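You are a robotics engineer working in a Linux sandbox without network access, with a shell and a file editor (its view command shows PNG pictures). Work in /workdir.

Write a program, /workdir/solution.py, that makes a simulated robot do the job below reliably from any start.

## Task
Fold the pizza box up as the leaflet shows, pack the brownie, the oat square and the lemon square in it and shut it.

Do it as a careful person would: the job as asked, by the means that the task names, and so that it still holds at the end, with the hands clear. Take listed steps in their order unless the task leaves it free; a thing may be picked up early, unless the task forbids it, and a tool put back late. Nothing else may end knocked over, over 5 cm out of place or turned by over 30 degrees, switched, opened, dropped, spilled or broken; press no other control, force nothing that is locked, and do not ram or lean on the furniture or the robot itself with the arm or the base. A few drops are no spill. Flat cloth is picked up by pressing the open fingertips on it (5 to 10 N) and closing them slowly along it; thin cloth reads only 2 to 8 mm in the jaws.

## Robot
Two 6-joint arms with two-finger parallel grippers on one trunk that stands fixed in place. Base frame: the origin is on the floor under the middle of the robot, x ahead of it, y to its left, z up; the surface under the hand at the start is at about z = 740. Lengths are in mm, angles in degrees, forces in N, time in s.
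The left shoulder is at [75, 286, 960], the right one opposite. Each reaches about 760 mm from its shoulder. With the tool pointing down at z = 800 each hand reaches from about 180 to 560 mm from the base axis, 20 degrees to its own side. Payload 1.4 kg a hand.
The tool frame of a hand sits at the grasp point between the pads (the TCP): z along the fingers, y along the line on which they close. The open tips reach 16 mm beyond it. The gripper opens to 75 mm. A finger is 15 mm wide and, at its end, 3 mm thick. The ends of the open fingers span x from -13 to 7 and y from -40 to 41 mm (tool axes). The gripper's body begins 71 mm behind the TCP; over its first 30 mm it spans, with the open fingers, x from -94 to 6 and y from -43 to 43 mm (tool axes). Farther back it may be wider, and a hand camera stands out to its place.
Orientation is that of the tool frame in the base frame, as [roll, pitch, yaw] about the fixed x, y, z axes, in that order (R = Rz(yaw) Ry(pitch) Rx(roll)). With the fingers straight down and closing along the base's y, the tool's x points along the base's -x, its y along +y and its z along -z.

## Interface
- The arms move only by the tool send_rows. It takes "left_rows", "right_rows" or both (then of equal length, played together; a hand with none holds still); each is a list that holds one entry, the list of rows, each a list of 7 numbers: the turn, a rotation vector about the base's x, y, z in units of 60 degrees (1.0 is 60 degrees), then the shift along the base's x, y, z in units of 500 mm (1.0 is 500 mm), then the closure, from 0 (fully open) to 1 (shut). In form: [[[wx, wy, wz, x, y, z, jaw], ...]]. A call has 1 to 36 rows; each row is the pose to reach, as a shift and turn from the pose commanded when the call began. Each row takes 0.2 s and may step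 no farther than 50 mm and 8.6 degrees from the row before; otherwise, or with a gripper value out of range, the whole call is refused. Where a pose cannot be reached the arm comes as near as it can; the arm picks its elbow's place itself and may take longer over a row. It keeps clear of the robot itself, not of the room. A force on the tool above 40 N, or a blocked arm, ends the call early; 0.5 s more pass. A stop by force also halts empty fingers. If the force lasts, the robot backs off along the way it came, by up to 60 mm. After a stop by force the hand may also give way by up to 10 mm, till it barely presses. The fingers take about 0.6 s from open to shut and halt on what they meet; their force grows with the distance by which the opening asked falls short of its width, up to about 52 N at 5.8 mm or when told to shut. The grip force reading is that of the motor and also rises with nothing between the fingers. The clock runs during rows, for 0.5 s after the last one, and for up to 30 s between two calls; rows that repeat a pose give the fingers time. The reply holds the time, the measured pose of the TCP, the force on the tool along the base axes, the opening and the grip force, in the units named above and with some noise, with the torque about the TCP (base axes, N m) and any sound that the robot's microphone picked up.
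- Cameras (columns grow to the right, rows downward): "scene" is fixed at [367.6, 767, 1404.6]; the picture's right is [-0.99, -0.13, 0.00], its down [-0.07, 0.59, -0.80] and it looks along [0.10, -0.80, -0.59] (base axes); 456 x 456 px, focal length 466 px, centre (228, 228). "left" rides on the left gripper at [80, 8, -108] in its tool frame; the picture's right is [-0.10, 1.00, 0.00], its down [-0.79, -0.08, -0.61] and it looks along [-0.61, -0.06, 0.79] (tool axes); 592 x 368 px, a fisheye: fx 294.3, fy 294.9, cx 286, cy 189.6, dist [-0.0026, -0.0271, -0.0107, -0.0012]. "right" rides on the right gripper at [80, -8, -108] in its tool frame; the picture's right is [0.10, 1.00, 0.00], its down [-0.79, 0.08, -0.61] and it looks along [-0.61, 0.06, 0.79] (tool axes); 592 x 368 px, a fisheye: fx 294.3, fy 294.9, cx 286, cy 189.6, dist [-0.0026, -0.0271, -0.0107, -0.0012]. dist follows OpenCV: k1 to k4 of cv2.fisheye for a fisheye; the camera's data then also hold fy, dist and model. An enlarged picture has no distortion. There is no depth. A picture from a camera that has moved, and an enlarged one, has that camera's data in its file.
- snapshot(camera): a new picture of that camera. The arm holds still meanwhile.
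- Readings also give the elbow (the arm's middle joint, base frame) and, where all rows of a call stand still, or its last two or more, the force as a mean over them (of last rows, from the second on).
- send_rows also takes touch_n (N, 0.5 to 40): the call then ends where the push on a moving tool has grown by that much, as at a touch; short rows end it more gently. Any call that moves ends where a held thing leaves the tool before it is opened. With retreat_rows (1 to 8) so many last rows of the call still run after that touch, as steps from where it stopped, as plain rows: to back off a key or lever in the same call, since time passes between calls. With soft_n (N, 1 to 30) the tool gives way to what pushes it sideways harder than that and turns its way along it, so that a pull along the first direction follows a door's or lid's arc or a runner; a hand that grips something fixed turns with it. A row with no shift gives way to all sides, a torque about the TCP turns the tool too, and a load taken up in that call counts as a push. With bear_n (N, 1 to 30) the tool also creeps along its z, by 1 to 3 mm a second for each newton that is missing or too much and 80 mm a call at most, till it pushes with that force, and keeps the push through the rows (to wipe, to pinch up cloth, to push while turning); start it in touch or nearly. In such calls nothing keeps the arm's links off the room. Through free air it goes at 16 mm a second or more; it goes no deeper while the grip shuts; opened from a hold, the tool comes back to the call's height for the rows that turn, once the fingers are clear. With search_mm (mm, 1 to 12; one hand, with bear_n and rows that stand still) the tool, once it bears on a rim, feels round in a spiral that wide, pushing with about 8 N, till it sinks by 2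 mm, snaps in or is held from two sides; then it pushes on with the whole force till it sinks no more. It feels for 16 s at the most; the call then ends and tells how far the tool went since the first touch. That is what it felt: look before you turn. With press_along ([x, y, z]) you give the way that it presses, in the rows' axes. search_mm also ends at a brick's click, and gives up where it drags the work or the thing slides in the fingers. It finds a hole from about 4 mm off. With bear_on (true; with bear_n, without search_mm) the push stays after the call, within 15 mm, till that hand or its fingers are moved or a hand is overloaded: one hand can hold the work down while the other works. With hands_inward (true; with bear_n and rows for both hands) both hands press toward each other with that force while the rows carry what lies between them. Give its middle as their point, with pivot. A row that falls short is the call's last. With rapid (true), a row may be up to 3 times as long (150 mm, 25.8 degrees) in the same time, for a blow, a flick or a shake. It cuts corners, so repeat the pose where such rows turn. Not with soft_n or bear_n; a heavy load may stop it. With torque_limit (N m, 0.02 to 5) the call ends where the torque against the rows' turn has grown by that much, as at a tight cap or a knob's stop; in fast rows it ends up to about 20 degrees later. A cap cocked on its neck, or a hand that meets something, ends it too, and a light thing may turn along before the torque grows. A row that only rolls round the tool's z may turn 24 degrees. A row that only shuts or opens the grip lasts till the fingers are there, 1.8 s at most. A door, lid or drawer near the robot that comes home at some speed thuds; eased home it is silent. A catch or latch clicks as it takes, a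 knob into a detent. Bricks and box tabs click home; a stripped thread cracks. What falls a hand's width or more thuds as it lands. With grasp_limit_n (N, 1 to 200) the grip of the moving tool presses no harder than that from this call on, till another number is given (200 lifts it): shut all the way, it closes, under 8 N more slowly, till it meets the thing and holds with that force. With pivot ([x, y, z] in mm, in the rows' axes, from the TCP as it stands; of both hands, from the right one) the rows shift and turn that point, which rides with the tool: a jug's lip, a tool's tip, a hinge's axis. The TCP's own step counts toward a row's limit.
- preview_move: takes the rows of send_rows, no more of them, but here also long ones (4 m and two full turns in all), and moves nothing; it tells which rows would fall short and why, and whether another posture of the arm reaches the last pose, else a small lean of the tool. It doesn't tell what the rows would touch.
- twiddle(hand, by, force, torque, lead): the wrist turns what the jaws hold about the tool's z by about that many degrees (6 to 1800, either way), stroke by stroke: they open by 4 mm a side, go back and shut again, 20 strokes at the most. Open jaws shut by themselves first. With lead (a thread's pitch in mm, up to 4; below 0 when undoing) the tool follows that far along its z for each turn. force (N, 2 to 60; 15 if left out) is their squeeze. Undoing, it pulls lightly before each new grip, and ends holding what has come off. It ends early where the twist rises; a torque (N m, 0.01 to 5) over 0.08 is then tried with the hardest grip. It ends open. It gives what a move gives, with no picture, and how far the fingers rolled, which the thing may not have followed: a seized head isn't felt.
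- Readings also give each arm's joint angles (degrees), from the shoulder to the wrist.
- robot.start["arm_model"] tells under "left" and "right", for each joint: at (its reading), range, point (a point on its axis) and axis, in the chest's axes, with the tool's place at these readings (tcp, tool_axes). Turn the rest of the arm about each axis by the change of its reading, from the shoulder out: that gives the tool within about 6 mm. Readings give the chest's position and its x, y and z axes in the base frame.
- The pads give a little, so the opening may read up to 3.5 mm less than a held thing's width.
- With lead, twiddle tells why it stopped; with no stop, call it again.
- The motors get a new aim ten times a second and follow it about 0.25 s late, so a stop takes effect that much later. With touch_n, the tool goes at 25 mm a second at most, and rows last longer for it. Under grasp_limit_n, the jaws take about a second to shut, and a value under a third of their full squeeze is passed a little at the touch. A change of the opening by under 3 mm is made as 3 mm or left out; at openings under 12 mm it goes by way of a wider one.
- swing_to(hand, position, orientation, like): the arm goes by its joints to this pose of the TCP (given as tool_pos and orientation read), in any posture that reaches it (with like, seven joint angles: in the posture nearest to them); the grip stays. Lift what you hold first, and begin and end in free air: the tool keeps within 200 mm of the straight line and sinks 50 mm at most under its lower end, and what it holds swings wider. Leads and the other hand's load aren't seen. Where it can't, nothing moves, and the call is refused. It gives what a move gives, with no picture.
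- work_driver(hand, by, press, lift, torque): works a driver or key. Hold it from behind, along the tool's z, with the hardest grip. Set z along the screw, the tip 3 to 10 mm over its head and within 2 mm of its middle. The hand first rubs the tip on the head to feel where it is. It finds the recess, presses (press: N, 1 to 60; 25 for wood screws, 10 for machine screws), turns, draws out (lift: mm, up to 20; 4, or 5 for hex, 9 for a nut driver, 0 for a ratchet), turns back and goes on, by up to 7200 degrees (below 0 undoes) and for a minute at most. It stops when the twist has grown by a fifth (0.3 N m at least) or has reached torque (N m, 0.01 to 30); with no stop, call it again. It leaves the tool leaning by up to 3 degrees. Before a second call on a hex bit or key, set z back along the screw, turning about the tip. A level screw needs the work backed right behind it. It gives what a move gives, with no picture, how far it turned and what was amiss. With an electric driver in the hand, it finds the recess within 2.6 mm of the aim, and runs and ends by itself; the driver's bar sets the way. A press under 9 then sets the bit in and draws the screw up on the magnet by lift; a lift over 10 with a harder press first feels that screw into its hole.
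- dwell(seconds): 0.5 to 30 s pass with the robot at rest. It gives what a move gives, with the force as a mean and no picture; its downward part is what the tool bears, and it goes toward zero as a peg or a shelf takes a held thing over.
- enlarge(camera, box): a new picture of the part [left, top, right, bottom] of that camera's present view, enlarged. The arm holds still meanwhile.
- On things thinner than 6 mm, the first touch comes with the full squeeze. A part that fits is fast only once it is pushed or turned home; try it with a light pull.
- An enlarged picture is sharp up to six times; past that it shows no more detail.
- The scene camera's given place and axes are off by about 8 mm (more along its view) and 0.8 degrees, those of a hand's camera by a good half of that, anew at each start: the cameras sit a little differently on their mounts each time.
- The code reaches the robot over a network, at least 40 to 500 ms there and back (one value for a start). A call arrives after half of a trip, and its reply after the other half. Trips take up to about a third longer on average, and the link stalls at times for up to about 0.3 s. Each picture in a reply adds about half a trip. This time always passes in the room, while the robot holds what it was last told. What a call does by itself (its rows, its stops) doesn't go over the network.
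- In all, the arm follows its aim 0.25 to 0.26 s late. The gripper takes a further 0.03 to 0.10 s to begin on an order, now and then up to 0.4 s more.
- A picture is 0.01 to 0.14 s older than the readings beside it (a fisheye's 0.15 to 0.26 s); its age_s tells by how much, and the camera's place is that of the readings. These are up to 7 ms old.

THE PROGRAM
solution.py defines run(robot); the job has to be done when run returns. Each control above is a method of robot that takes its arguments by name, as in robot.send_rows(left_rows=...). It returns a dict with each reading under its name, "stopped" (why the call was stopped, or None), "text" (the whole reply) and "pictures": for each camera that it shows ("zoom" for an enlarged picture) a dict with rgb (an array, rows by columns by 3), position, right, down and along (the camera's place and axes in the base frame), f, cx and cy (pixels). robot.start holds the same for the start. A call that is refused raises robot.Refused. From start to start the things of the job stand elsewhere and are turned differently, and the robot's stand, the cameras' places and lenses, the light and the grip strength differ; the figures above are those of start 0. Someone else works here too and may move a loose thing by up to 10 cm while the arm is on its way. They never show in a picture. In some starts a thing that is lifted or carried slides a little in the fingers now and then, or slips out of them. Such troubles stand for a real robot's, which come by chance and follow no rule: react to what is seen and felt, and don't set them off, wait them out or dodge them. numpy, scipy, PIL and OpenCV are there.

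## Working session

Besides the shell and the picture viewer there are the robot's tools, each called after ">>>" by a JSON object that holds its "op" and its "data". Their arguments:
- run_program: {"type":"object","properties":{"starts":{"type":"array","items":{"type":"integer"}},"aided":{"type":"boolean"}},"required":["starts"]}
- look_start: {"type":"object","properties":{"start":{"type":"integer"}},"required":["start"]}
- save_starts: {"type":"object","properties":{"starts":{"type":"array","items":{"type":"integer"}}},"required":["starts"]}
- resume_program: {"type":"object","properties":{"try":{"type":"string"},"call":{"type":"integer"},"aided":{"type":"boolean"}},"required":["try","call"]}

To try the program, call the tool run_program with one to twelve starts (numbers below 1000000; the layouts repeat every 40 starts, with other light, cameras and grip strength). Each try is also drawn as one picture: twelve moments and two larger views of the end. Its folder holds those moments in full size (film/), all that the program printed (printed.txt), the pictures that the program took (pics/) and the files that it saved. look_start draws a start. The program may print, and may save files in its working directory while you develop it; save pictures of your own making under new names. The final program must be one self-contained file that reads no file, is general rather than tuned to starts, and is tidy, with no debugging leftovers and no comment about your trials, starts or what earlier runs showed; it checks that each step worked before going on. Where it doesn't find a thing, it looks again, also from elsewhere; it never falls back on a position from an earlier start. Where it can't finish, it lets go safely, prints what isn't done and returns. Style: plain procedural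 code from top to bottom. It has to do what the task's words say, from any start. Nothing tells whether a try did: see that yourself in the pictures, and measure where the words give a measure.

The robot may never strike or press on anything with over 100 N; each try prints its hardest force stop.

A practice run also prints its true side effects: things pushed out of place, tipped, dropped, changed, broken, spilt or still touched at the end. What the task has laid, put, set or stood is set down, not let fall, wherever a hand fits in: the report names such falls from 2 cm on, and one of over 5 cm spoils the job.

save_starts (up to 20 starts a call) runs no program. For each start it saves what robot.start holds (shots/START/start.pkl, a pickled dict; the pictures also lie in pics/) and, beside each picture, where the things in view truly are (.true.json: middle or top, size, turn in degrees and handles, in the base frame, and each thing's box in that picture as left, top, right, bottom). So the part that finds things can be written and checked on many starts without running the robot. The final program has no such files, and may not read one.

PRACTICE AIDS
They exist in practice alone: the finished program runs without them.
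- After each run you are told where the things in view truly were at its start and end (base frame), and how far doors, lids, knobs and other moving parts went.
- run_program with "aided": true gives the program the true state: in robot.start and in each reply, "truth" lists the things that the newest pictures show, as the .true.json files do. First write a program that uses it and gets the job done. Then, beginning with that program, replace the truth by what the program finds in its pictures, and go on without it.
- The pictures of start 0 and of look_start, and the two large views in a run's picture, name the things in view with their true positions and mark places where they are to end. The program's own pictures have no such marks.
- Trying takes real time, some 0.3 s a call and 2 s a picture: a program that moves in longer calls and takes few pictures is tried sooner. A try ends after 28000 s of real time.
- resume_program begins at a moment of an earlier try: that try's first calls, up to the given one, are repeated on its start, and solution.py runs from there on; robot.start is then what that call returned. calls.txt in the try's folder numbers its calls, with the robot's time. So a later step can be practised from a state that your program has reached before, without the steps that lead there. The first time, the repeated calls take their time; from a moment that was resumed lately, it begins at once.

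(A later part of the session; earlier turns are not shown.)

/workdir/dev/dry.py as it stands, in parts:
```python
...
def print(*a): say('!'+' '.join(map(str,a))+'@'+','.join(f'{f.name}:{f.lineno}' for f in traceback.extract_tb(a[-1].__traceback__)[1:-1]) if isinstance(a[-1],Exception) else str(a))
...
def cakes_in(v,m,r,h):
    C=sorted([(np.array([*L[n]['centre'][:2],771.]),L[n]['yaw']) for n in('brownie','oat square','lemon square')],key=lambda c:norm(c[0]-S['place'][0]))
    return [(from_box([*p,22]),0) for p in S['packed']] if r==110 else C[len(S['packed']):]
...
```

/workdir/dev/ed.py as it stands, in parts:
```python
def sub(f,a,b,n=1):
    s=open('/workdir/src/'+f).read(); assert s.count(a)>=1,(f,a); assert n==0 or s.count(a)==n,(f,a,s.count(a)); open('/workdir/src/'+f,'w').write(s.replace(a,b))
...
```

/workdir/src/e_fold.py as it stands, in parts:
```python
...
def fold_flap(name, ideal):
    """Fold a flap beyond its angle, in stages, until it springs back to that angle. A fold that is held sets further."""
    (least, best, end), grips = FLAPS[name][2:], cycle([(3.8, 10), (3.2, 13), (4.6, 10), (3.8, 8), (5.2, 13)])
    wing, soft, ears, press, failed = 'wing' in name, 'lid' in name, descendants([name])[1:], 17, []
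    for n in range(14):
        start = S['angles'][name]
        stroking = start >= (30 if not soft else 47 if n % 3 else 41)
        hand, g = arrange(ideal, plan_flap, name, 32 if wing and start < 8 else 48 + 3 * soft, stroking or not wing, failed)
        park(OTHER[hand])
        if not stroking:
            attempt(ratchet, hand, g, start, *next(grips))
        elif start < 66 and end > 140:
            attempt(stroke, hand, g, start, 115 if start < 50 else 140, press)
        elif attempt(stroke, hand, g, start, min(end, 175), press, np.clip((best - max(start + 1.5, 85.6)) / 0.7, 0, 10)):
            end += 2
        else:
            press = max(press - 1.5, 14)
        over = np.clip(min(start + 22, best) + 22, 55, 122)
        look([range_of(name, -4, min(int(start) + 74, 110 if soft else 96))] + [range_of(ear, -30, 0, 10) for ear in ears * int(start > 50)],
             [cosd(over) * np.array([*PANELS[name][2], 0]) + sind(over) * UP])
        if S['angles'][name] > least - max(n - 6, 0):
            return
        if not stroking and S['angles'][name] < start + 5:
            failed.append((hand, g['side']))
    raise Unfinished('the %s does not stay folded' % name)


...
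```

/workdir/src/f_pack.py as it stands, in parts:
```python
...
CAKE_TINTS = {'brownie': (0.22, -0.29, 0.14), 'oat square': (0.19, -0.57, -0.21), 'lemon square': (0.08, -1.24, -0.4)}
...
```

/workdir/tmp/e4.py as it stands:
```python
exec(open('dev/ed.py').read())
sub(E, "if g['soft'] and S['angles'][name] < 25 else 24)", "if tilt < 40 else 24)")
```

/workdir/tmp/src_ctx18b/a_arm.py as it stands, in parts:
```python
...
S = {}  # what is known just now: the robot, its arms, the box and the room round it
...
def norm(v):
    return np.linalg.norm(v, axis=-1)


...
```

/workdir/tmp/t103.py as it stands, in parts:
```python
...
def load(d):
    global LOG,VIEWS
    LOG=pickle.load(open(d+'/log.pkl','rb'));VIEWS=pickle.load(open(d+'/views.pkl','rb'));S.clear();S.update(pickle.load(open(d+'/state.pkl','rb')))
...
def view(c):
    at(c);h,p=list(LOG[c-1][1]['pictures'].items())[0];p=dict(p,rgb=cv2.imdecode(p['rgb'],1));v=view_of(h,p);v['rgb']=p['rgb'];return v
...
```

```bash
cd /workdir && cat src/a_arm.py src/d_look.py
```

```text
"""Fold the pizza box as its leaflet shows, pack the three cakes in it and shut it.

Lengths are in mm, forces in N. The box frame has its origin on the table under the middle of the
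box's floor, x across the box and y toward the lid.
"""
import re
from contextlib import suppress
from itertools import cycle, product

import cv2
import numpy as np
from scipy.ndimage import binary_opening, map_coordinates
from scipy.optimize import least_squares
from scipy.spatial import cKDTree
from scipy.spatial.transform import Rotation

HANDS = ('left', 'right')
OTHER = {'left': 'right', 'right': 'left'}
SIGN = {'left': 1, 'right': -1}
TABLE = 740.0
X_AXIS, Y_AXIS, UP = np.eye(3)
DOWN = np.diag([-1.0, 1.0, -1.0])
S = {}  # what is known just now: the robot, its arms, the box and the room round it


class Setback(Exception):
    """A move or a step did not go as planned."""


class Unfinished(Exception):
    """The job cannot be taken further."""


def sind(a):
    return np.sin(np.radians(a))


def cosd(a):
    return np.cos(np.radians(a))


def norm(v):
    return np.linalg.norm(v, axis=-1)


def rot(w):
    w = np.asarray(w, float)
    return Rotation.from_rotvec(w.reshape(-1, 3)).as_matrix().reshape(w.shape[:-1] + (3, 3))


def turn(axis, degrees):
    return rot(np.radians(np.asarray(degrees, float))[..., None] * axis)


def rotvec(R):
    return Rotation.from_matrix(R.reshape(-1, 3, 3)).as_rotvec().reshape(R.shape[:-1])


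def times(R, v):
    return (R @ np.asarray(v, float)[..., None])[..., 0]


def inverse(R):
    return np.swapaxes(R, -1, -2)


# ---------------------------------------------------------------- the arms

Q_ZERO = np.radians([0, 0, 90, 0, 90, 0])
Q_LOW = np.radians([-148, -88, 2, -88, 2, -118])
Q_HIGH = np.radians([173, 118, 175, 88, 178, 118])
JOINTS = np.array([[60, 0, 919.1], [80, 0, 960], [80, 0, 1224], [325, 0, 1284], [399, 0, 1284], [434.3, 0, 1284]])
TCP = np.array([565.3, 0, 1240])
TOOL = np.array([[0, 0, 1.0], [0, 1, 0], [-1, 0, 0]])
TIP = np.array([0, 0, 14.0])  # the fingertips in the tool frame
MASSES = [(1, 1.24, (80, 0, 1092)), (2, 0.85, (202.5, 0, 1254)), (3, 0.46, (362, 0, 1284)),
          (4, 0.35, (434.3, 0, 1284)), (5, 0.7, (480.3, 0, 1280))]  # link, kg, place
STIFFNESS = np.array([80, 80, 80, 10, 10, 10.0])  # N m per radian
FRICTION = np.radians([0.45, 0.85, 0.55, 0.3, 0.45, 0.45])  # how far the joints trail their command
LASH = np.array([0.185, 0.03, 0.05, 0.05, 0.04, 0.08])  # how far they trail their reading, degrees
Q_USUAL = np.radians([20, 25, 85, 70, 90, 0])
# Errors of an arm, as expected and their spread. Rows: the joints' offsets, their bend per N m of weight, their play
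# under it and their drift per radian (degrees); the shift and turn of the camera on its mount, and of the arm's foot.
ERRORS = np.array([[0, 0.7, -0.3, 0, 0, 0], [0, 0, 0.22, 0, 0, 0], [0, 0, 0, 0.2, 0.05, 0.35],
                   [0, 0, -0.4, -0.55, -0.4, 0], [0, 0, 0, 0, 0, 0], [5, 0, -2.5, 0, -1.2, 0]])
ERROR_SPREAD = np.array([[0.7, 0.7, 0.7, 2, 2, 2], [0, 0, 0.03, 0, 0.3, 0], [0, 0, 0, 0.2, 0, 0.3],
                         [0.3, 0.3, 0.3, 0.3, 0.3, 0.3], [3, 3, 4, 0.35, 0.35, 0.35], [15, 8, 5, 0.4, 0.6, 0]])
AS_READ = 0 * ERRORS  # the arm as the robot takes it to be


def foot(hand, errors=None):
    """Turn and shift that take an arm to its place on the trunk."""
    shift, tilt = np.split((S['errors'][hand] if errors is None else errors)[5], 2)
    R, pivot = rot(np.radians(tilt)), np.array([60, 0, 900])
    return R, pivot - R @ pivot + shift + [0, 300 * SIGN[hand], 0]


def links(hand, q, errors=None):
    """Turn and shift of each link, and the point and direction of each joint's axis."""
    s = SIGN[hand]
    axes = np.array([[0, 0, -s], [0, 1, 0], [0, 1, 0], [0, 1, 0], [0, 0, s], [-s, 0, 0]], float)
    turns, (R, t), out = rot((q - Q_ZERO)[..., None] * axes), foot(hand, errors), []
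    for i in range(6):
        point = R @ JOINTS[i] + t + 0 * q[..., :3]
        R = R @ turns[..., i, :, :]
        t = point - R @ JOINTS[i]
        out.append((R, t, point, R @ axes[i]))
    return out


def forward(hand, q, errors=None):
    R, t = links(hand, q, errors)[5][:2]
    return R @ TCP + t, R @ TOOL


def backward(hand, p, R, errors=None):
    """Joint angles for a tool pose, and their margin to the limits in degrees (below 0: out of reach)."""
    s, (R0, t0) = SIGN[hand], foot(hand, errors)
    c = (p + R @ [-44, 0, -166.3] - t0) @ R0 - [60, 0, 960]
    az = np.arctan2(c[..., 1], c[..., 0])
    ca, sa = np.cos(az)[..., None], np.sin(az)[..., None]
    M = R0.T @ R @ TOOL.T
    m0, m1 = ca * M[..., 0, :] + sa * M[..., 1, :], ca * M[..., 1, :] - sa * M[..., 0, :]
    pitch = (np.arctan2(-M[..., 2, 0], m0[..., 0]) + np.pi / 2) % (2 * np.pi) - np.pi / 2
    r, z = np.hypot(c[..., 0], c[..., 1]) - 20 - 74 * np.cos(pitch), c[..., 2] + 74 * np.sin(pitch)
    d = np.hypot(r, z)
    upper = np.arctan2(r, z) - np.arccos(np.clip((264 ** 2 + d * d - 252.24 ** 2) / (528 * d), -1, 1))
    fore = np.arctan2(r - 264 * np.sin(upper), z - 264 * np.cos(upper)) % (2 * np.pi) - np.radians(76.24)
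    q = np.stack([-s * az, upper, fore - upper + np.pi / 2, pitch - fore,
                  np.pi / 2 + s * np.arcsin(np.clip(m1[..., 0], -1, 1)), -s * np.arctan2(-m1[..., 2], m1[..., 1])], -1)
    return q, np.minimum(np.degrees(np.minimum(q - Q_LOW, Q_HIGH - q)).min(-1), (514 - d) / 2)


def torques(L, point, force):
    """Joint torques (N m) of a force at a point."""
    return np.stack([(np.cross(axis, point - at) * force).sum(-1) for _, _, at, axis in L], -1) / 1000


def weight_torques(hand, q):
    L = links(hand, q)
    return sum(torques(L, L[i][0] @ c + L[i][1], -9.81 * m * UP) * (np.arange(6) <= i) for i, m, c in MASSES)


def misreading(hand, q, lag=0.0, errors=None, tau=None):
    """True minus read joint angles; `lag` is how far the readings are behind their command, `tau` the load."""
    offset, bend, play, drift = (S['errors'][hand] if errors is None else errors)[:4]
    tau = weight_torques(hand, q) if tau is None else tau
    return np.radians(offset + bend * tau + play * np.tanh(tau / 0.05) + drift * (q - Q_USUAL) - LASH * np.tanh(lag / 0.0026))


def read_joints(hand):
    R = Rotation.from_euler('xyz', S['reply'][hand + '_orientation'], degrees=True).as_matrix()
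    return backward(hand, np.array(S['reply'][hand + '_tool_pos']), R, AS_READ)[0]


def true_joints(hand):
    q = read_joints(hand)
    lag = S[hand]['sent'] - q
    return q + misreading(hand, q, lag, tau=weight_torques(hand, q) - STIFFNESS * lag * S[hand]['F'].any())


def opening(hand):
    return S['reply'][hand + '_gripper_width']


def take_over(hand, w):
    """Go on from where the arm is read to be."""
    q = read_joints(hand)
    S[hand] = dict(sent=q, aim=q + misreading(hand, q), lead=np.zeros(6), w=w, F=np.zeros(3), off=np.zeros(3), adrift=True)


# ---------------------------------------------------------------- moving

def pose(p, R, w=None, off=TIP, F=(0, 0, 0), n=0):
    """A waypoint: the tool's point `off` is at p and pushes with F; the jaws are w apart; n rows lead there."""
    return dict(p=np.array(p, float), R=R, w=w, off=np.array(off, float), F=np.array(F, float), n=n)


def shifted(k, by, **changes):
    return dict(k, p=k['p'] + by, **changes)


def sided(s, way):
    """A way as it is (s = 1), or its mirror image across the box for the other hand (s = -1)."""
    M, N = np.diag([s, 1, 1]), np.diag([1, s, 1])
    return [dict(k, p=M @ k['p'], R=M @ k['R'] @ N, off=N @ k['off'], F=M @ k['F']) for k in way]


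def leaning(tilt, pitch, spin=180):
    """A tool turned about the upright, then leant toward the box's right and toward its front."""
    return turn(X_AXIS, tilt) @ turn(Y_AXIS, pitch) @ turn(UP, spin) @ DOWN


def on_box(way):
    c, R = S['place']
    return [dict(k, p=c + R @ k['p'], R=R @ k['R'], F=R @ k['F']) for k in way]


def tool_poses(way):
    return np.array([k['p'] - k['R'] @ k['off'] for k in way]), np.array([k['R'] for k in way])


def call(control, **arguments):
    """Use one of the robot's controls, and count the clicks that are heard meanwhile."""
    reply = getattr(S['robot'], control)(**arguments)
    S['clicks'] += reply['text'].count('click')
    return reply


def send(jobs, pace=11, resumes=3, **options):
    """Play rows of joint targets and openings, for one hand or both. Card that leaves the jaws does not end them."""
    parts, tables = 0, {}
    for hand, rows in jobs.items():
        Q = np.vstack([S[hand]['sent'], rows[:, :6]])
        p, R = forward(hand, Q)
        parts = np.max([parts + 0 * rows[:, 0], norm(np.diff(p, axis=0)) / 44,
                        np.degrees(norm(rotvec(R[1:] @ inverse(R[:-1])))) / 7.8,
                        np.degrees(abs(np.diff(Q, axis=0))).max(1) / pace], 0)
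    steps = np.concatenate([i + np.arange(1, m + 1) / m for i, m in enumerate(parts.astype(int) + 1)])
    fine = {hand: np.array([np.interp(steps, range(len(rows) + 1), np.r_[first, column]) for first, column
                            in zip(S[hand]['sent'], rows.T)] + [rows[np.ceil(steps - 1e-6).astype(int) - 1, 6]]).T
            for hand, rows in jobs.items()}
    for first in range(0, len(steps), 36):
        for hand in jobs:
            chunk = fine[hand][first:first + 36]
            (p0, R0), (p, R) = forward(hand, S[hand]['sent'], AS_READ), forward(hand, chunk[:, :6], AS_READ)
            table = np.c_[np.degrees(rotvec(R @ R0.T)) / 60, (p - p0) / 500, np.clip(1 - chunk[:, 6] / 75, 0, 1)]
            tables[hand + '_rows'] = [table.tolist()]
            S[hand].update(sent=chunk[-1, :6], w=chunk[-1, 6])
        S['reply'] = reply = call('send_rows', **options, **tables)
        short = re.search(r'\(row (\d+): ([^;]*); short by', reply['text'])
        if reply['stopped'] and 'held thing' in reply['stopped'] and resumes:
            row = min(first + int(re.search(r'\d+', reply['stopped'])[0]), len(steps) - 1)
            pressing = {hand: np.r_[S[hand]['sent'], S[hand]['w']][None] for hand in HANDS
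                        if hand not in jobs and S[hand]['F'].any()}
            for hand in HANDS:
                S[hand].update(sent=read_joints(hand), adrift=True)
            if pressing:
                send(pressing)
            return send({hand: rows[row:] for hand, rows in fine.items()}, pace, resumes - 1, **options)
        if reply['stopped'] or short:
            for hand in HANDS if reply['stopped'] else jobs:
                take_over(hand, 0 if S[hand]['w'] == 0 else opening(hand))
                if not reply['stopped']:
                    S[hand]['sent'] = fine[hand][first + int(short[1]) - 1, :6]
            S['margin'] = min(S['margin'] + 4 * ('body' in reply['text']), 18)
            raise Setback(reply['stopped'] or short[2])


def swing_true(hand):
    """After a stop or a shortfall, make the arm's command the one that is kept here."""
    p, R = forward(hand, S[hand]['sent'], AS_READ)
    try:
        S['reply'] = call(
            'swing_to', hand=hand, position=p.tolist(), like=list(S['reply'][hand + '_joint angles']),
            orientation=Rotation.from_matrix(R).as_euler('xyz', degrees=True).tolist())
        S[hand]['adrift'] = False
    except S['robot'].Refused as refusal:
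        print('Refused:', refusal)


def follow(jobs, wait=0, **options):
    """Take the arms through true joint angles, allowing for misreading and friction."""
    rows = {}
    for hand, (Q, W, push) in jobs.items():
        arm, lead = S[hand], []
        for step in np.diff(np.vstack([arm['aim'], Q]), axis=0):
            arm['lead'] = np.clip(arm['lead'] + 3 * step, -FRICTION, FRICTION)
            lead.append(arm['lead'])
        aims = np.c_[np.clip(Q - misreading(hand, Q) + lead + push, Q_LOW + 0.02, Q_HIGH - 0.02), W]
        rows[hand], arm['aim'] = np.vstack([aims] + [aims[-1]] * wait), Q[-1]
    send(rows, **options)


def overshoot(hand, Q, point, force):
    """How far the soft joints must be aimed beyond Q to push with that force."""
    push = torques(links(hand, Q), point, force) / STIFFNESS
    return push * np.minimum(1, 76 / (norm(forward(hand, Q + push)[0] - forward(hand, Q)[0]) + 1e-9))[..., None]


def straight(hand, way, step, swing):
    """Joint angles, openings and pushes that lead straight from waypoint to waypoint."""
    arm, rows = S[hand], []
    (p, R), w, F, off = forward(hand, arm['aim']), arm['w'], arm['F'], arm['off']
    for k in way:
        start, v = p + R @ k['off'], rotvec(k['R'] @ R.T)
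        far = max(norm(k['p'] - start), norm(k['p'] - k['R'] @ k['off'] - p))
        n = k['n'] or int(max(far / step, np.degrees(norm(v)) / swing, norm(k['F'] - F) / 3.5)) + 1
        w = w if k['w'] is None else k['w']
        for t in np.arange(1, n + 1) / n:
            Rt, c = rot(v * t) @ R, start + (k['p'] - start) * t
            rows.append((c - Rt @ k['off'], Rt, w, c + Rt @ (off - k['off']) * (1 - t), F + (k['F'] - F) * t))
        p, R, F, off = rows[-1][0], rows[-1][1], k['F'], k['off']
    P, R, W, touch, forces = (np.array(column) for column in zip(*rows))
    Q, margin = backward(hand, P, R)
    if margin.min() < -1:
        raise Setback('a pose is beyond the %s arm' % hand)
    return Q, W, overshoot(hand, Q, touch, forces)


def move_hands(ways, step=30, swing=6.5, **options):
    loaded = max(norm(k['F']) for hand, way in ways.items() for k in way + [S[hand]]) > 6
    follow({hand: straight(hand, way, step, swing) for hand, way in ways.items()}, pace=6 if loaded else 11, **options)
    for hand, way in ways.items():
        S[hand].update(F=way[-1]['F'], off=way[-1]['off'])


def move(hand, way, **options):
    move_hands({hand: way}, **options)


def work(hand, way, **options):
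    move(hand, on_box(way), **options)


def fingertips(hand):
    p, R = forward(hand, true_joints(hand))
    return p + R @ TIP


def touching(hand):
    """Where that point of the tool is which its last waypoint was about."""
    p, R = forward(hand, true_joints(hand))
    return p + R @ S[hand]['off']


def pushing(hand):
    """The force with which the tool pushes, from how far the joints stay behind their command."""
    q, trust = read_joints(hand), 1 / np.array([0.4, 1.3, 0.8, 0.1, 0.08, 0.08])
    p, R = forward(hand, q)
    J = torques(links(hand, q), p + R @ S[hand]['off'], np.eye(3)).T
    return np.linalg.lstsq(J * trust[:, None], STIFFNESS * (S[hand]['sent'] - q) * trust, rcond=None)[0]


# ---------------------------------------------------------------- looking round

LEANS = np.array([turn(UP, a) @ turn(Y_AXIS, lean) @ turn(UP, spin - a) @ DOWN for lean in (0, 15, 28, 40, 50)
                  for a in (range(0, 360, 30) if lean else [0]) for spin in range(0, 360, 30)])
GAZE = np.array([-0.37, 0, 0.929])  # in the tool frame: the middle of what the camera sees past the fingers
GRID = np.dstack([*(np.mgrid[:MAP_SHAPE[0], :MAP_SHAPE[1]] * CELL + MAP_CORNER[:, None, None]), np.full(MAP_SHAPE, TABLE)])


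def snapshot(hand):
    return view_of(hand, call('snapshot', camera=hand)['pictures'][hand])


def viewpoints(hand, target, distance, points):
    """Safe poses that aim the camera at a target: joint angles, the camera's direction from there and which points it sees."""
    lens, (c, C) = S['cameras'][hand]
    eye = target - distance * LEANS @ GAZE
    Q, margin = backward(hand, eye - LEANS @ c, LEANS)
    R, eye, Q = LEANS[margin > 5], eye[margin > 5], Q[margin > 5]
    B = balls(hand, Q, 75)
    safe = np.min([room(B), off_card(B), off_body(hand, aimed_balls(hand, Q, 75)), apart(B, arm_now(OTHER[hand])) - 12], 0) > 18
    R, eye, Q = R[safe], eye[safe, None], Q[safe]
    U = project(lens, (eye, R @ C), points)
    across, row = abs(U[..., 0] - 286), U[..., 1]
    free = (row < 145) | ((across < 55) & (row < 265)) | (across > row - 60)
    return Q, -R @ GAZE, in_picture(U) & free & ~behind_chest(eye, points)


def go_and_see(hand, q):
    p, R = forward(hand, q)
    travel(hand, pose(p + R @ TIP, R, 75), wait=2)
    return snapshot(hand)


def rim_points(names):
    frames = panel_frames(S['angles'])
    return from_box(np.vstack([np.c_[RIMS[name][::2, :2], 0 * RIMS[name][::2, 0]] @ frames[name][0].T + frames[name][1]
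                               for name in names]))


def slanted(slant, bearings=range(0, 360, 30)):
    """Directions so far off the upright."""
    return turn(UP, bearings) @ [sind(slant), 0, cosd(slant)]


def off_by(directions, wanted):
    return np.degrees(np.arccos(np.minimum(directions @ np.transpose(wanted), 1))).min(1)


def look(choices=(), directions=(UP,)):
    """Find the box anew, best from one of these directions in its frame; from elsewhere too, if the picture is not clear."""
    names, tried = descendants([name for options in choices for name in options[0]]) or ['floor'], []
    hand = min(HANDS, key=lambda hand: norm(fingertips(hand) - S['place'][0]))
    for n in range(8):
        hand = OTHER[hand] if n in (2, 4, 6) else hand
        attempt(park, OTHER[hand])
        wanted = rim_points(names)
        points, target = np.vstack([wanted, rim_points(PANELS)]), (wanted.min(0) + wanted.max(0)) / 2
        Q, origins, seen = (np.concatenate(part) for part in zip(
            *[viewpoints(hand, target, distance + 25 * n, points) for distance in (250, 310)]))
        if not len(Q):
            continue
        score = (seen[:, :len(wanted)].mean(1) + 0.6 * seen[:, len(wanted):].mean(1)
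                 - 0.014 * off_by(origins @ S['place'][1], directions) - 0.12 * abs(Q - S[hand]['aim']).max(1)
                 - sum(norm(Q - q) < 0.6 for q in tried))
        tried.append(Q[score.argmax()])
        try:
            quality, place, angles = locate(go_and_see(hand, tried[-1]), choices)
        except Setback:
            recover()
            continue
        if quality > 0.5:
            moved = norm(place[0] - S['place'][0]) > 45
            S['place'], S['angles'] = place, angles
            if not moved:
                return
    raise Unfinished('the box cannot be seen')


def glance(hand):
    """Check from where the hand is that the box still lies where it did. An alarm is raised once for each place."""
    place, _, agreeing, quality = fit(snapshot(hand), S['place'], S['angles'], PANELS, reaches=(6, 3, 2.5), shift=2)
    if quality < 0.25 and len(agreeing['U']) / max(quality, 1e-3) > 70 and norm(S['place'][0] - S['alarm']) > 7:
        S['alarm'] = S['place'][0]
        raise Setback('the box has moved')
    if quality > 0.5:
        S['place'] = placed(*spot_of(place))


def approach(hand, waypoint):
    travel(hand, on_box([waypoint])[0], wait=1)
    glance(hand)


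def distances(taken):
    return cv2.distanceTransform((~taken).astype('u1'), cv2.DIST_L2, 5) * CELL


def under_box(margin):
    return cKDTree(from_box(card_points(S['angles']))[:, :2]).query(
        GRID[..., :2], distance_upper_bound=margin)[0] < margin


def map_table(views):
    """Map the table's front edge and what stands on it: low to the right of the box, higher to the left and behind."""
    seen, green, P = np.zeros(MAP_SHAPE), np.zeros(MAP_SHAPE), GRID.reshape(-1, 3)
    for view in views:
        eye = camera(view)
        U = project(view['lens'], eye, P)
        visible = in_picture(U) & (norm(P - eye[0]) < 750)
        visible[visible] = ~behind_arms(view['arms'], eye[0], P[visible])
        seen += visible.reshape(MAP_SHAPE)
        green += (visible & (sample(view['table'] * (view['tint'][..., 2] > -0.6), U) > 0.7)).reshape(MAP_SHAPE)
    green = binary_opening(green > 0.4 * seen, np.ones((4, 4)))
    x, y = GRID[..., 0], GRID[..., 1] - S['place'][0][1]
    columns = green.any(0) & (abs(y[0]) < 420)
    S['edge'] = np.percentile(x[green.argmax(0), 0][columns], 30)
    taken = binary_opening(~green & ~under_box(11) & (x > S['edge'] + 25), np.ones((4, 4)))
    tall = np.roll(taken & (y > 60) & (x > S['edge'] + 390), 5, 1)  # it is narrower than its foot
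    tall |= np.roll(tall, -14 if S['edge'] < 182 else -5, 0)  # it may overhang, and the chest hides a near edge
    S['things'] = [(distances(taken), 772), (distances(taken & (y > 0)), 845), (distances(tall), 945),
                   (distances(taken & (x > S['edge'] + 520)), 1000)]


def survey_poses(hand, dice):
    """Poses, as unlike each other as can be, from which the camera sees much of the flat blank."""
    points, options = rim_points(PANELS), []
    for _ in range(8):
        target = from_box([dice.uniform(-60, 60) - 25 * SIGN[hand], dice.uniform(-70, 230), 0])
        Q, origins, seen = viewpoints(hand, target, dice.uniform(230, 330), points)
        options.append(Q[(seen.mean(1) > 0.5) & (off_by(origins, [UP]) < 48)])
    options, chosen, route = np.vstack(options), [S[hand]['aim']], [S[hand]['aim']]
    for _ in range(10):
        chosen.append(options[norm((options[:, None] - chosen) * [2, 2, 2, 1, 1.3, 0.8]).min(1).argmax()])
    chosen = chosen[1:]
    while chosen:
        route.append(chosen.pop(int(abs(np.array(chosen) - route[-1]).max(1).argmin())))
    return route[1:]


def match_blank(view, far, slack):
    place = search([view], S['place'], S['angles'], PANELS, far, 0.4 * far) if far else S['place']
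    _, _, view['edges'], view['quality'] = fit(view, place, S['angles'], PANELS, slack=slack, reaches=(20, 12, 7, 4, 2.5))


def survey():
    """Find the flat blank, calibrate both arms on pictures of it and map the table."""
    pictures = S['robot'].start['pictures']
    S['balance'] = {hand: table_colour(pictures[hand]) for hand in HANDS}
    views = [view_of(hand, pictures[hand]) for hand in HANDS]
    S['cameras'] = {view['hand']: (view['lens'], view['mount']) for view in views}
    dice = np.random.default_rng(0)
    for _ in range(3):
        S['place'] = search(views[-4:], S['place'], S['angles'], PANELS, 200, 60)
        unknown = ~under_box(45)
        S['things'] = [(distances(unknown & (GRID[..., 1] < S['place'][0][1])), 790),
                       (distances(unknown & (GRID[..., 1] > S['place'][0][1])), 850),
                       (distances(unknown & (GRID[..., 0] > np.where(GRID[..., 1] > S['place'][0][1], 520, 660))), 1000)]
        views = []
        for hand in HANDS:
            attempt(park, OTHER[hand])
            for q in survey_poses(hand, dice):
                attempt(lambda: views.append(go_and_see(hand, q)))
        attempt(lambda: views.append(go_and_see('right', backward('right', np.array([370, -200, 985]), DOWN)[0])))
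        for far, slack in ((54, 20), (0, 5)):
            for view in views:
                match_blank(view, far, slack)
            good = [view for view in views if view['quality'] > 0.55]
            S['place'], S['errors'] = calibrate(good)
        sound = [view['hand'] for view in good if np.std(misfit(
            view, camera(view), S['place'], panel_frames({}), view['edges'])) < 2.5]
        if min(sound.count(hand) for hand in HANDS) >= 8:
            for hand in HANDS:
                S[hand]['aim'] = true_joints(hand)
            map_table(views)
            return
        S['errors'] = {hand: ERRORS for hand in HANDS}
    raise Unfinished('the flat box cannot be found')
```

```bash
cd /workdir && cat > tmp/e5.py <<'E'
exec(open('dev/ed.py').read())
sub(E, "if not stroking and S['angles'][name] < start + 5:", "if not stroking and S['angles'][name] < min(start + 5, 41):")
E
python3 tmp/e5.py; cat src/z_dev.py; cat dev/mk.sh; cat tmp/t103.py
```

```text
# ---- dev only
import pickle,time,traceback
np.set_printoptions(precision=1,suppress=True,linewidth=170)
TMAX=9999;LOG=[];OUT=[];TRUTH={};RESUME=None;FIX=True;SEEN={};VIEWS=[];FIRST=0;LAST=99;NOW=[0];MARK=[]
def say(*a):
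    OUT.append(' '.join(str(x) for x in a));open('out.txt','a').write(OUT[-1]+'\n')
def print(*a): say(len(LOG),'PRINT',*a)
def note(r):
    TRUTH.update({t['name'].replace('pizza box ',''):t for t in r.get('truth',[])})
class Spy:
    def __init__(s,r): s.r=r;s.start=r.start;s.Refused=r.Refused
    def __getattr__(s,n):
        def f(**k):
            if LOG and LOG[-1][2] is None: LOG[-1][2]=state()
            r=getattr(s.r,n)(**k);q=dict(r)
            if r.get('pictures'): q['pictures']={c:dict(p,rgb=cv2.imencode('.png',p['rgb'])[1]) for c,p in r['pictures'].items()}
            LOG.append([n,q,None]);note(r)
            lines=[l for l in r['text'].split('\n') if l and not l.startswith(('left_','right_','chest','time','left joints','right joints','stops so'))]
            if n in('send_rows','swing_to') and lines: say('!!',len(LOG),' '.join(lines)[:170])
            return r
        return f
def state(): return dict({k:(type(v)(v) if isinstance(v,(dict,list)) else v) for k,v in S.items() if k not in('robot','things','reply')},step=NOW[0])
def true_angles(): return {n:t['now'] for n,t in TRUTH.items() if 'now' in t}
def ab(n): return ''.join(w[0] for w in n.split())
def tr():
    b=TRUTH.get('pizza box')
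    if not b: return ''
    return f"{b['centre'][0]:.0f},{b['centre'][1]:.0f},{b['yaw']:.0f}"+(f" t{b['tilt']:.0f} " if b.get('tilt') else ' ')+' '.join(ab(n)+f"{a:.0f}" for n,a in sorted(true_angles().items()) if (abs(a-SEEN.get(n,0))>1.5) and not SEEN.update({n:a}))
fm=lambda v:','.join(f'{x:.0f}' for x in v)
def rep(tag,*hs):
    t=''
    for h in hs:
        p,R=forward(h,true_joints(h));g,GR=forward(h,S[h]['aim']);off=S[h]['off'];BR=S['place'][1]
        t+=f" {h[0]} {fm(to_box(g+GR@off))} e{fm((p+R@off-g-GR@off)@BR)} F{fm(pushing(h)@BR)} w{opening(h):.1f}"
    say(len(LOG),str(tag)+t,'|',tr())
def true_spot():
    b=TRUTH['pizza box'];return np.array([*b['centre'][:2],b['yaw']])+S.get('gauge',0)
def wrap(name):
    def deco(f):
        old=globals()[name];globals()[name]=lambda *a,**k:f(old,*a,**k)
    return deco
@wrap('follow')
def _(old,*a,**k):
    if LOG: LOG[-1][2]=state()
    old(*a,**k)
@wrap('move_hands')
def _(old,ways,*a,**k):
    old(ways,*a,**k);rep('  .',*ways)
@wrap('snapshot')
def _(old,hand):
    v=old(hand);v['call']=len(LOG);return v
@wrap('locate')
def _(old,view,choices=()):
    VIEWS.append(dict(kind='locate',call=view['call'],state=state(),choices=choices,truth=dict(TRUTH)))
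    q,place,angles=old(view,choices)
    if not TRUTH: say(len(LOG),'look',view['hand'][0],f'q{q:.2f}',fm(spot_of(place)),' '.join(f'{ab(n)}{angles[n]:.0f}' for o in choices for n in o[0]));return q,place,angles
    d=spot_of(place)-true_spot();T=true_angles();asked=[n for o in choices for n in o[0]]
    bad=norm(d[:2])>7 or abs(d[2])>3 or q<=.5 or any(abs(angles[n]-T.get(n,0))>(5 if n not in('wall top','inner wall') else 12) for n in asked)
    say(len(LOG),'look'+' BAD'*int(bad),view['hand'][0],f'q{q:.2f} d{fm(d)}',' '.join(f'{ab(n)}{angles[n]:.0f}/{T.get(n,0):.0f}' for n in PANELS if n in asked or abs(angles[n]-T.get(n,0))>5),'|',tr())
    if FIX:
        if bad: place,q=placed(*true_spot()),1
        angles={n:T.get(n,0) if bad or abs(a-T.get(n,0))>6 else a for n,a in angles.items()}
        if T.get('inner wall',0)>80 and T.get('wall top',0)>74 and T['front wall']>86: angles.update(LATCHED)
    return q,place,angles
@wrap('glance')
def _(old,hand):
    before=S['place'];st=None
    try: old(hand);verdict='ok'
    except Setback as e:
        if 'moved' not in str(e): raise
        verdict='moved'
    VIEWS.append(dict(kind='glance',call=len(LOG),state=dict(state(),place=before),truth=dict(TRUTH)))
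    if not TRUTH: 
        say(len(LOG),'glance',hand[0],verdict,fm(spot_of(S['place'])-spot_of(before)))
    else:
        d=spot_of(S['place'])-true_spot();say(len(LOG),'glance',hand[0],verdict,'before',fm(spot_of(before)-true_spot()),'after',fm(d))
        if FIX:
            if norm(spot_of(before)-true_spot())<14 and norm(d)>7: S['place']=before
            verdict='moved' if norm(spot_of(before)-true_spot())>14 else 'ok'
    if verdict=='moved': raise Setback('the box has moved')
@wrap('map_table')
def _(old,views):
    old(views)
    if TRUTH: S['gauge']=spot_of(S['place'])-true_spot()
    say(len(LOG),'survey',[int(100*v['quality']) for v in views],'gauge',S.get('gauge'),'edge',S['edge'],TRUTH.get('carbon cartridge',{}).get('centre',[0])[0]-164,fm(spot_of(S['place'])))
    cv2.imwrite('map.png',np.dstack([np.clip(d*4,0,255) for d,_ in S['things'][:3]]).astype('u1')[::-1,::-1])
@wrap('arrange')
def _(old,ideal,planner,*a):
    t=time.process_time();sc=[]
    def pl(*a):
        p=planner(*a);sc.append(p[0]);return p
    if LOG: MARK.append(len(LOG))
    if S['reply']['time']>TMAX: raise Unfinished('dev time limit')
    say(len(LOG),'=>',planner.__name__,*[x for x in a if isinstance(x,(str,int))])
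    p=old(ideal,pl,*a);say(len(LOG),'planned',p[0] if isinstance(p[0],str) else 'both',f'score {sc[-1]:.0f} n{len(sc)} cpu{time.process_time()-t:.0f} t{S["reply"]["time"]:.0f}',fm(spot_of(S['place'])));return p
@wrap('drag')
def _(old,target):
    say(len(LOG),'drag',fm(spot_of(S['place'])),'->',fm(target));old(target)
@wrap('cakes_in')
def _(old,views,middle,radius,heights):
    F=old(views,middle,radius,heights);VIEWS.append(dict(kind='cakes',calls=[v['call'] for v in views],args=(middle,radius,heights),state=state(),truth=dict(TRUTH)))
    say(len(LOG),'cakes',len(views),*[fm([*p,y]) for p,y in F],'| true',*[fm([*TRUTH[n]['centre'][:2],TRUTH[n]['foot_top_z'][1],TRUTH[n]['yaw']%90]) for n in CAKE_TINTS if n in TRUTH]);return F
GOON=()
def main():
    for n,(name,step) in enumerate(STEPS):
        if FIRST<=n<=LAST:
            NOW[0]=n;say(len(LOG),'=====',name,f'cpu{time.process_time():.0f}')
            try: step()
            except Unfinished as e:
                if n not in GOON or 'time limit' in str(e): raise
                say(len(LOG),'Unfinished:',e);S['bad']=1
            dump()
            if n==4 and S.get('bad'): break
    recover()
    for hand in HANDS: attempt(park,hand)
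def stamp(r): return (r['time'],tuple(r['left_tool_pos']),tuple(r['right_tool_pos'])) if 'time' in r else r.get('stamp') or tuple(np.r_[[np.r_[p['position'],p['along']] for p in r.get('pictures',{}).values()]].ravel().round(4))
def dump():
    pickle.dump([stamp(x[1]) for x in LOG],open('times.pkl','wb'))
    if LOG: LOG[-1][2]=state()
    pickle.dump(LOG,open('log.pkl','wb'));pickle.dump(VIEWS,open('views.pkl','wb'))
    pickle.dump({k:v for k,v in S.items() if k!='robot'},open('state.pkl','wb'))
def run(robot):
    global FIRST,RESUME
    open('out.txt','w').close()
    S.update(robot=Spy(robot), reply=robot.start, errors={hand: ERRORS for hand in HANDS}, things=[],clicks=0,margin=6,angles={name: 0 for name in PANELS}, place=placed(360, 130, -90),alarm=0)
    if robot.start.get('time',1)>0:
        import glob,os
        for d in sorted(glob.glob('/workdir/runs/*/times.pkl'))[::-1]:
            hit=[i+1 for i,k in enumerate(pickle.load(open(d,'rb'))) if k==stamp(robot.start)]
            if hit: RESUME=(d.split('/')[-2],hit[0]);break
        say('resume',RESUME)
    if RESUME:
        d=f'/workdir/runs/{RESUME[0]}/';L=pickle.load(open(d+'log.pkl','rb'))[:RESUME[1]];S.update(pickle.load(open(d+'state.pkl','rb')))
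        for t,r,st in L:
            LOG.append([t,dict({k:v for k,v in r.items() if k!='pictures'},stamp=stamp(r)),st]);note(r)
            if 'left_tool_pos' in r: S['reply']=r
        S.update(st);FIRST=FIRST or S.pop('step')
    else:
        note(robot.start)
        for hand in HANDS: take_over(hand,75)
    try: main()
    except Exception as e: say(traceback.format_exc()[-700:])
    finally: say(len(LOG),'end',f't{S["reply"]["time"]:.0f} cpu{time.process_time():.0f}',tr());dump()
#!/bin/bash
cd /workdir; cat src/[a-y]_*.py src/z_dev.py tmp/main.py > solution.py
exec(open('/workdir/dev/env.py').read()) if 0 else None
import glob,pickle,sys,os
os.environ['OMP_NUM_THREADS']='1'
exec(''.join(open(f).read() for f in sorted(glob.glob('/workdir/src/[a-y]_*.py'))))
def load(d):
    global LOG,VIEWS
    LOG=pickle.load(open(d+'/log.pkl','rb'));VIEWS=pickle.load(open(d+'/views.pkl','rb'));S.clear();S.update(pickle.load(open(d+'/state.pkl','rb')))
def at(c):
    S.update(LOG[c-1][2]);S['reply']=[x[1] for x in LOG[:c] if 'left_tool_pos' in x[1]][-1]
def view(c):
    at(c);h,p=list(LOG[c-1][1]['pictures'].items())[0];p=dict(p,rgb=cv2.imdecode(p['rgb'],1));v=view_of(h,p);v['rgb']=p['rgb'];return v
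if __name__=='__main__':
  for s in (138,):
    load(f'runs/075_start{s}')
    for V in [v for v in VIEWS if v['kind']=='cakes' and len(v['calls'])==4][:2]:
        for c in V['calls']:
            v=view(c);t=V['truth']['lemon square'];P=np.array([*t['centre'][:2],771])+np.mgrid[-12:13:3,-12:13:3,0:1].reshape(3,-1).T
            U=project(v['lens'],camera(v),P);T=np.array([sample(v['tint'][...,i],U) for i in range(3)]);C=[sample(v['rgb'][...,i].astype(float),U).mean() for i in range(3)]
            print(c,U.mean(0).round(),'in',in_picture(U).mean().round(2),'hid',behind_arms(v['arms'],camera(v)[0],P).mean().round(2),'red',np.percentile(T[0],[10,50,90]).round(2),'blue',np.percentile(T[1],[10,50,90]).round(2),np.round(C))
  for s,c in ((109,423),(132,495),(116,383)):
    load(f'runs/075_start{s}');c=[i+1 for i,x in enumerate(LOG) if x[2] and x[2]['step']==5 and x[2]['right']['w']==0 and x[2]['left']['w']==0][-2];at(c)
    B=balls('left',true_joints('left'),9);R=S['place'][1].T@forward('left',true_joints('left'))[1]
    print(s,c,'tool z',R[:,2].round(2),'x',R[:,0].round(2))
    for l in (15,30):
        S['angles'].update({'back wall':90,'lid':l});P=from_box(card_points(S['angles'],[n for n in PANELS if 'lid' not in n]));d=cKDTree(P).query(B)[0]-RADII;print('  l',l,'ball',d.argmin(),d.min().round(),to_box(B[d.argmin()]).round())
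```

```bash
cd /workdir && bash dev/mk.sh; (timeout 280 python3 dev/dry.py 1-7 132 99 > tmp/dryA.txt 2>&1 &) ; timeout 280 python3 dev/dry.py 4-7 62 139 80 60 97 70 116 > tmp/dryB.txt 2>&1; sleep 5; cut -c1-900 tmp/dryA.txt tmp/dryB.txt
```

```text
[132] 458,67,-74 e184 |1 drag>400,52,-74 flap('left side', 48, True, []):r16/n8 |2 drag>385,70,-99 drag>370,10,-87 ear(-1, -1):l7/n115 drag>415,85,-87 ear(1, -1):r16/n22 drag>385,85,-99 |3 drag>400,100,-90 |4 drag>242,140,-90 drag>257,140,-102 flap('left lid wing', 32, False, []):l24/n12 drag>242,155,-90 |5 drag>365,120,-90 |6 |7 drag>365,60,-90 wings:b20/n29  t1218 cpu116
[62] 295,7,-78 e180 |4 drag>242,140,-90 drag>257,140,-102 flap('left lid wing', 32, False, []):l24/n12 drag>242,155,-90 |5 drag>365,120,-90 |6 |7 drag>365,60,-90 wings:b20/n29  t666 cpu29
[139] 318,107,-108 e164 |4 drag>242,185,-90 drag>242,140,-90 flap('left lid wing', 32, False, []):l20/n8 |5 drag>365,140,-90 |6 |7 drag>365,110,-90 wings:b21/n8  t665 cpu22
[80] 409,74,-52 e280 |4 drag>260,185,-90 drag>260,140,-90 flap('left lid wing', 32, False, []):l24/n9 drag>260,200,-90 flap('lid flap', 51, True, []):l14/n31 |5 drag>395,135,-90 raise:r18/n14 |6 |7 drag>430,120,-90 wings:b17/n6  t670 cpu29
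[60] 339,153,-100 e228 |4 drag>242,185,-90 |5 drag>365,150,-90 |6 ?pack_cakes.pack_cake:r room-9 apart511 ?pack_cakes.pack_cake:r room-9 apart512 |7 drag>378,150,-90  t654 cpu20
[97] 313,240,-108 e164 |4 drag>242,240,-90 |5 drag>365,150,-90 |6 |7  t637 cpu18
[70] 335,48,-83 e164 |4 drag>242,185,-90 drag>242,125,-90 flap('left lid wing', 32, False, []):l24/n10 |5 drag>365,125,-90 |6 |7 drag>365,110,-90  t646 cpu22
[116] 371,230,-98 e184 |4 drag>242,230,-90 |5 drag>365,150,-90 |6 |7  t636 cpu17
```

```bash
cd /workdir && cat tmp/main.py; cut -c1-900 tmp/dryA.txt | tail -1; cat > tmp/t104.py <<'E'
exec(open('/workdir/tmp/t103.py').read().split("if __name__")[0])
for s in map(int,sys.argv[1:]):
    load(f'runs/075_start{s}')
    for V in [v for v in VIEWS if v['kind']=='cakes'][:9]:
        views=[view(c) for c in V['calls']];S.update(V['state'])
        F=cakes_in(views,*V['args']);T=V['truth']
        out=[]
        for p,y in F:
            d={n:norm(p[:2]-T[n]['centre'][:2]) for n in CAKE_TINTS if n in T};n=min(d,key=d.get);out.append(f'{n[0]}{d[n]:.0f}')
        print(s,len(views),V['args'][1],out,flush=True)
E
(timeout 200 python3 tmp/t104.py 138 126 108 106 > tmp/a.txt 2>&1 &); timeout 200 python3 tmp/t104.py 139 123 132 129 134 116 > tmp/b.txt 2>&1; cat tmp/a.txt tmp/b.txt | awk '{printf "%s; ", $0} END {print ""}' | tr -d "'" | fold -w 220
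```

```text
LAST=7;TMAX=2200;GOON=(3,);FIX=False
[132] 458,67,-74 e184 |1 drag>400,52,-74 flap('left side', 48, True, []):r16/n8 |2 drag>385,70,-99 drag>370,10,-87 ear(-1, -1):l7/n115 drag>415,85,-87 ear(1, -1):r16/n22 drag>385,85,-99 |3 drag>400,100,-90 |4 drag>242,140,-90 drag>257,140,-102 flap('left lid wing', 32, False, []):l24/n12 drag>242,155,-90 |5 drag>365,120,-90 |6 |7 drag>365,60,-90 wings:b20/n29  t1218 cpu116
138 4 290 [l3, o3, b2]; 138 1 60 [o5]; 138 1 60 [b31]; 138 2 110 [o2, b11]; 138 4 290 [l3]; 138 2 110 [o2, b2]; 138 4 290 [l4, o11]; 138 2 110 [o3, o51, b5]; 126 4 290 [o1, b2, l2]; 126 1 60 [l6]; 126 1 60 [o4, b33]; 126
 1 60 [b2]; 126 2 110 [l2, o2, b2, b55]; 108 4 290 [l2, o2, b4]; 108 1 60 [o4]; 108 2 110 []; 108 4 290 [l3, o2, b2]; 108 1 60 [o4, l16]; 108 1 60 [b2]; 108 2 110 [o3, b2]; 108 4 290 [o4, l3, b10]; 108 1 60 [l4]; 106 4 2
90 [o3, b8, l7]; 106 1 60 [l17]; 106 1 60 [o4]; 106 1 60 [b5]; 106 2 110 [l1, o0, b2]; 139 4 290 [l5, o6, b8]; 139 1 60 [o8]; 139 1 60 [b10]; 139 2 110 [o6]; 139 4 290 [l6, b7]; 139 1 60 [b10, b30]; 139 1 60 [l6]; 139 2 
110 [l3, o4, b2]; 123 4 290 [l1, o0, b1]; 123 1 60 [l2, o30]; 123 1 60 [o5]; 123 1 60 [b1]; 123 2 110 [o4, l4, b3, b55]; 132 4 290 [l4, o3, b3]; 132 1 60 [b3]; 132 1 60 [o4]; 132 1 60 [l5]; 132 2 110 [l2, o3, b4, b56]; 1
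29 4 290 [l5, o4, b4]; 129 1 60 [l5]; 129 1 60 [o4, b28]; 129 1 60 [b8]; 129 2 110 [l7, o6, b4]; 134 4 290 [l6, o6, b5]; 134 1 60 [b5]; 134 1 60 [o5]; 134 1 60 [l9]; 134 2 110 [l3, o3, b3, l57]; 116 4 290 [l2, o4, b3]; 1
16 1 60 [o2]; 116 1 60 [b3]; 116 2 110 [b2, o4]; 116 4 290 [l2]; 116 1 60 [l2]; 116 2 110 [l3, o4, b10]; 
```

```bash
cd /workdir && echo "LAST=7;TMAX=2300;GOON=();FIX=False" > tmp/main.py && bash dev/mk.sh && python3 -c "import ast;ast.parse(open('solution.py').read())" && rm -rf tmp/src_076 && cp -r src tmp/src_076
```

```text
(no output)
```

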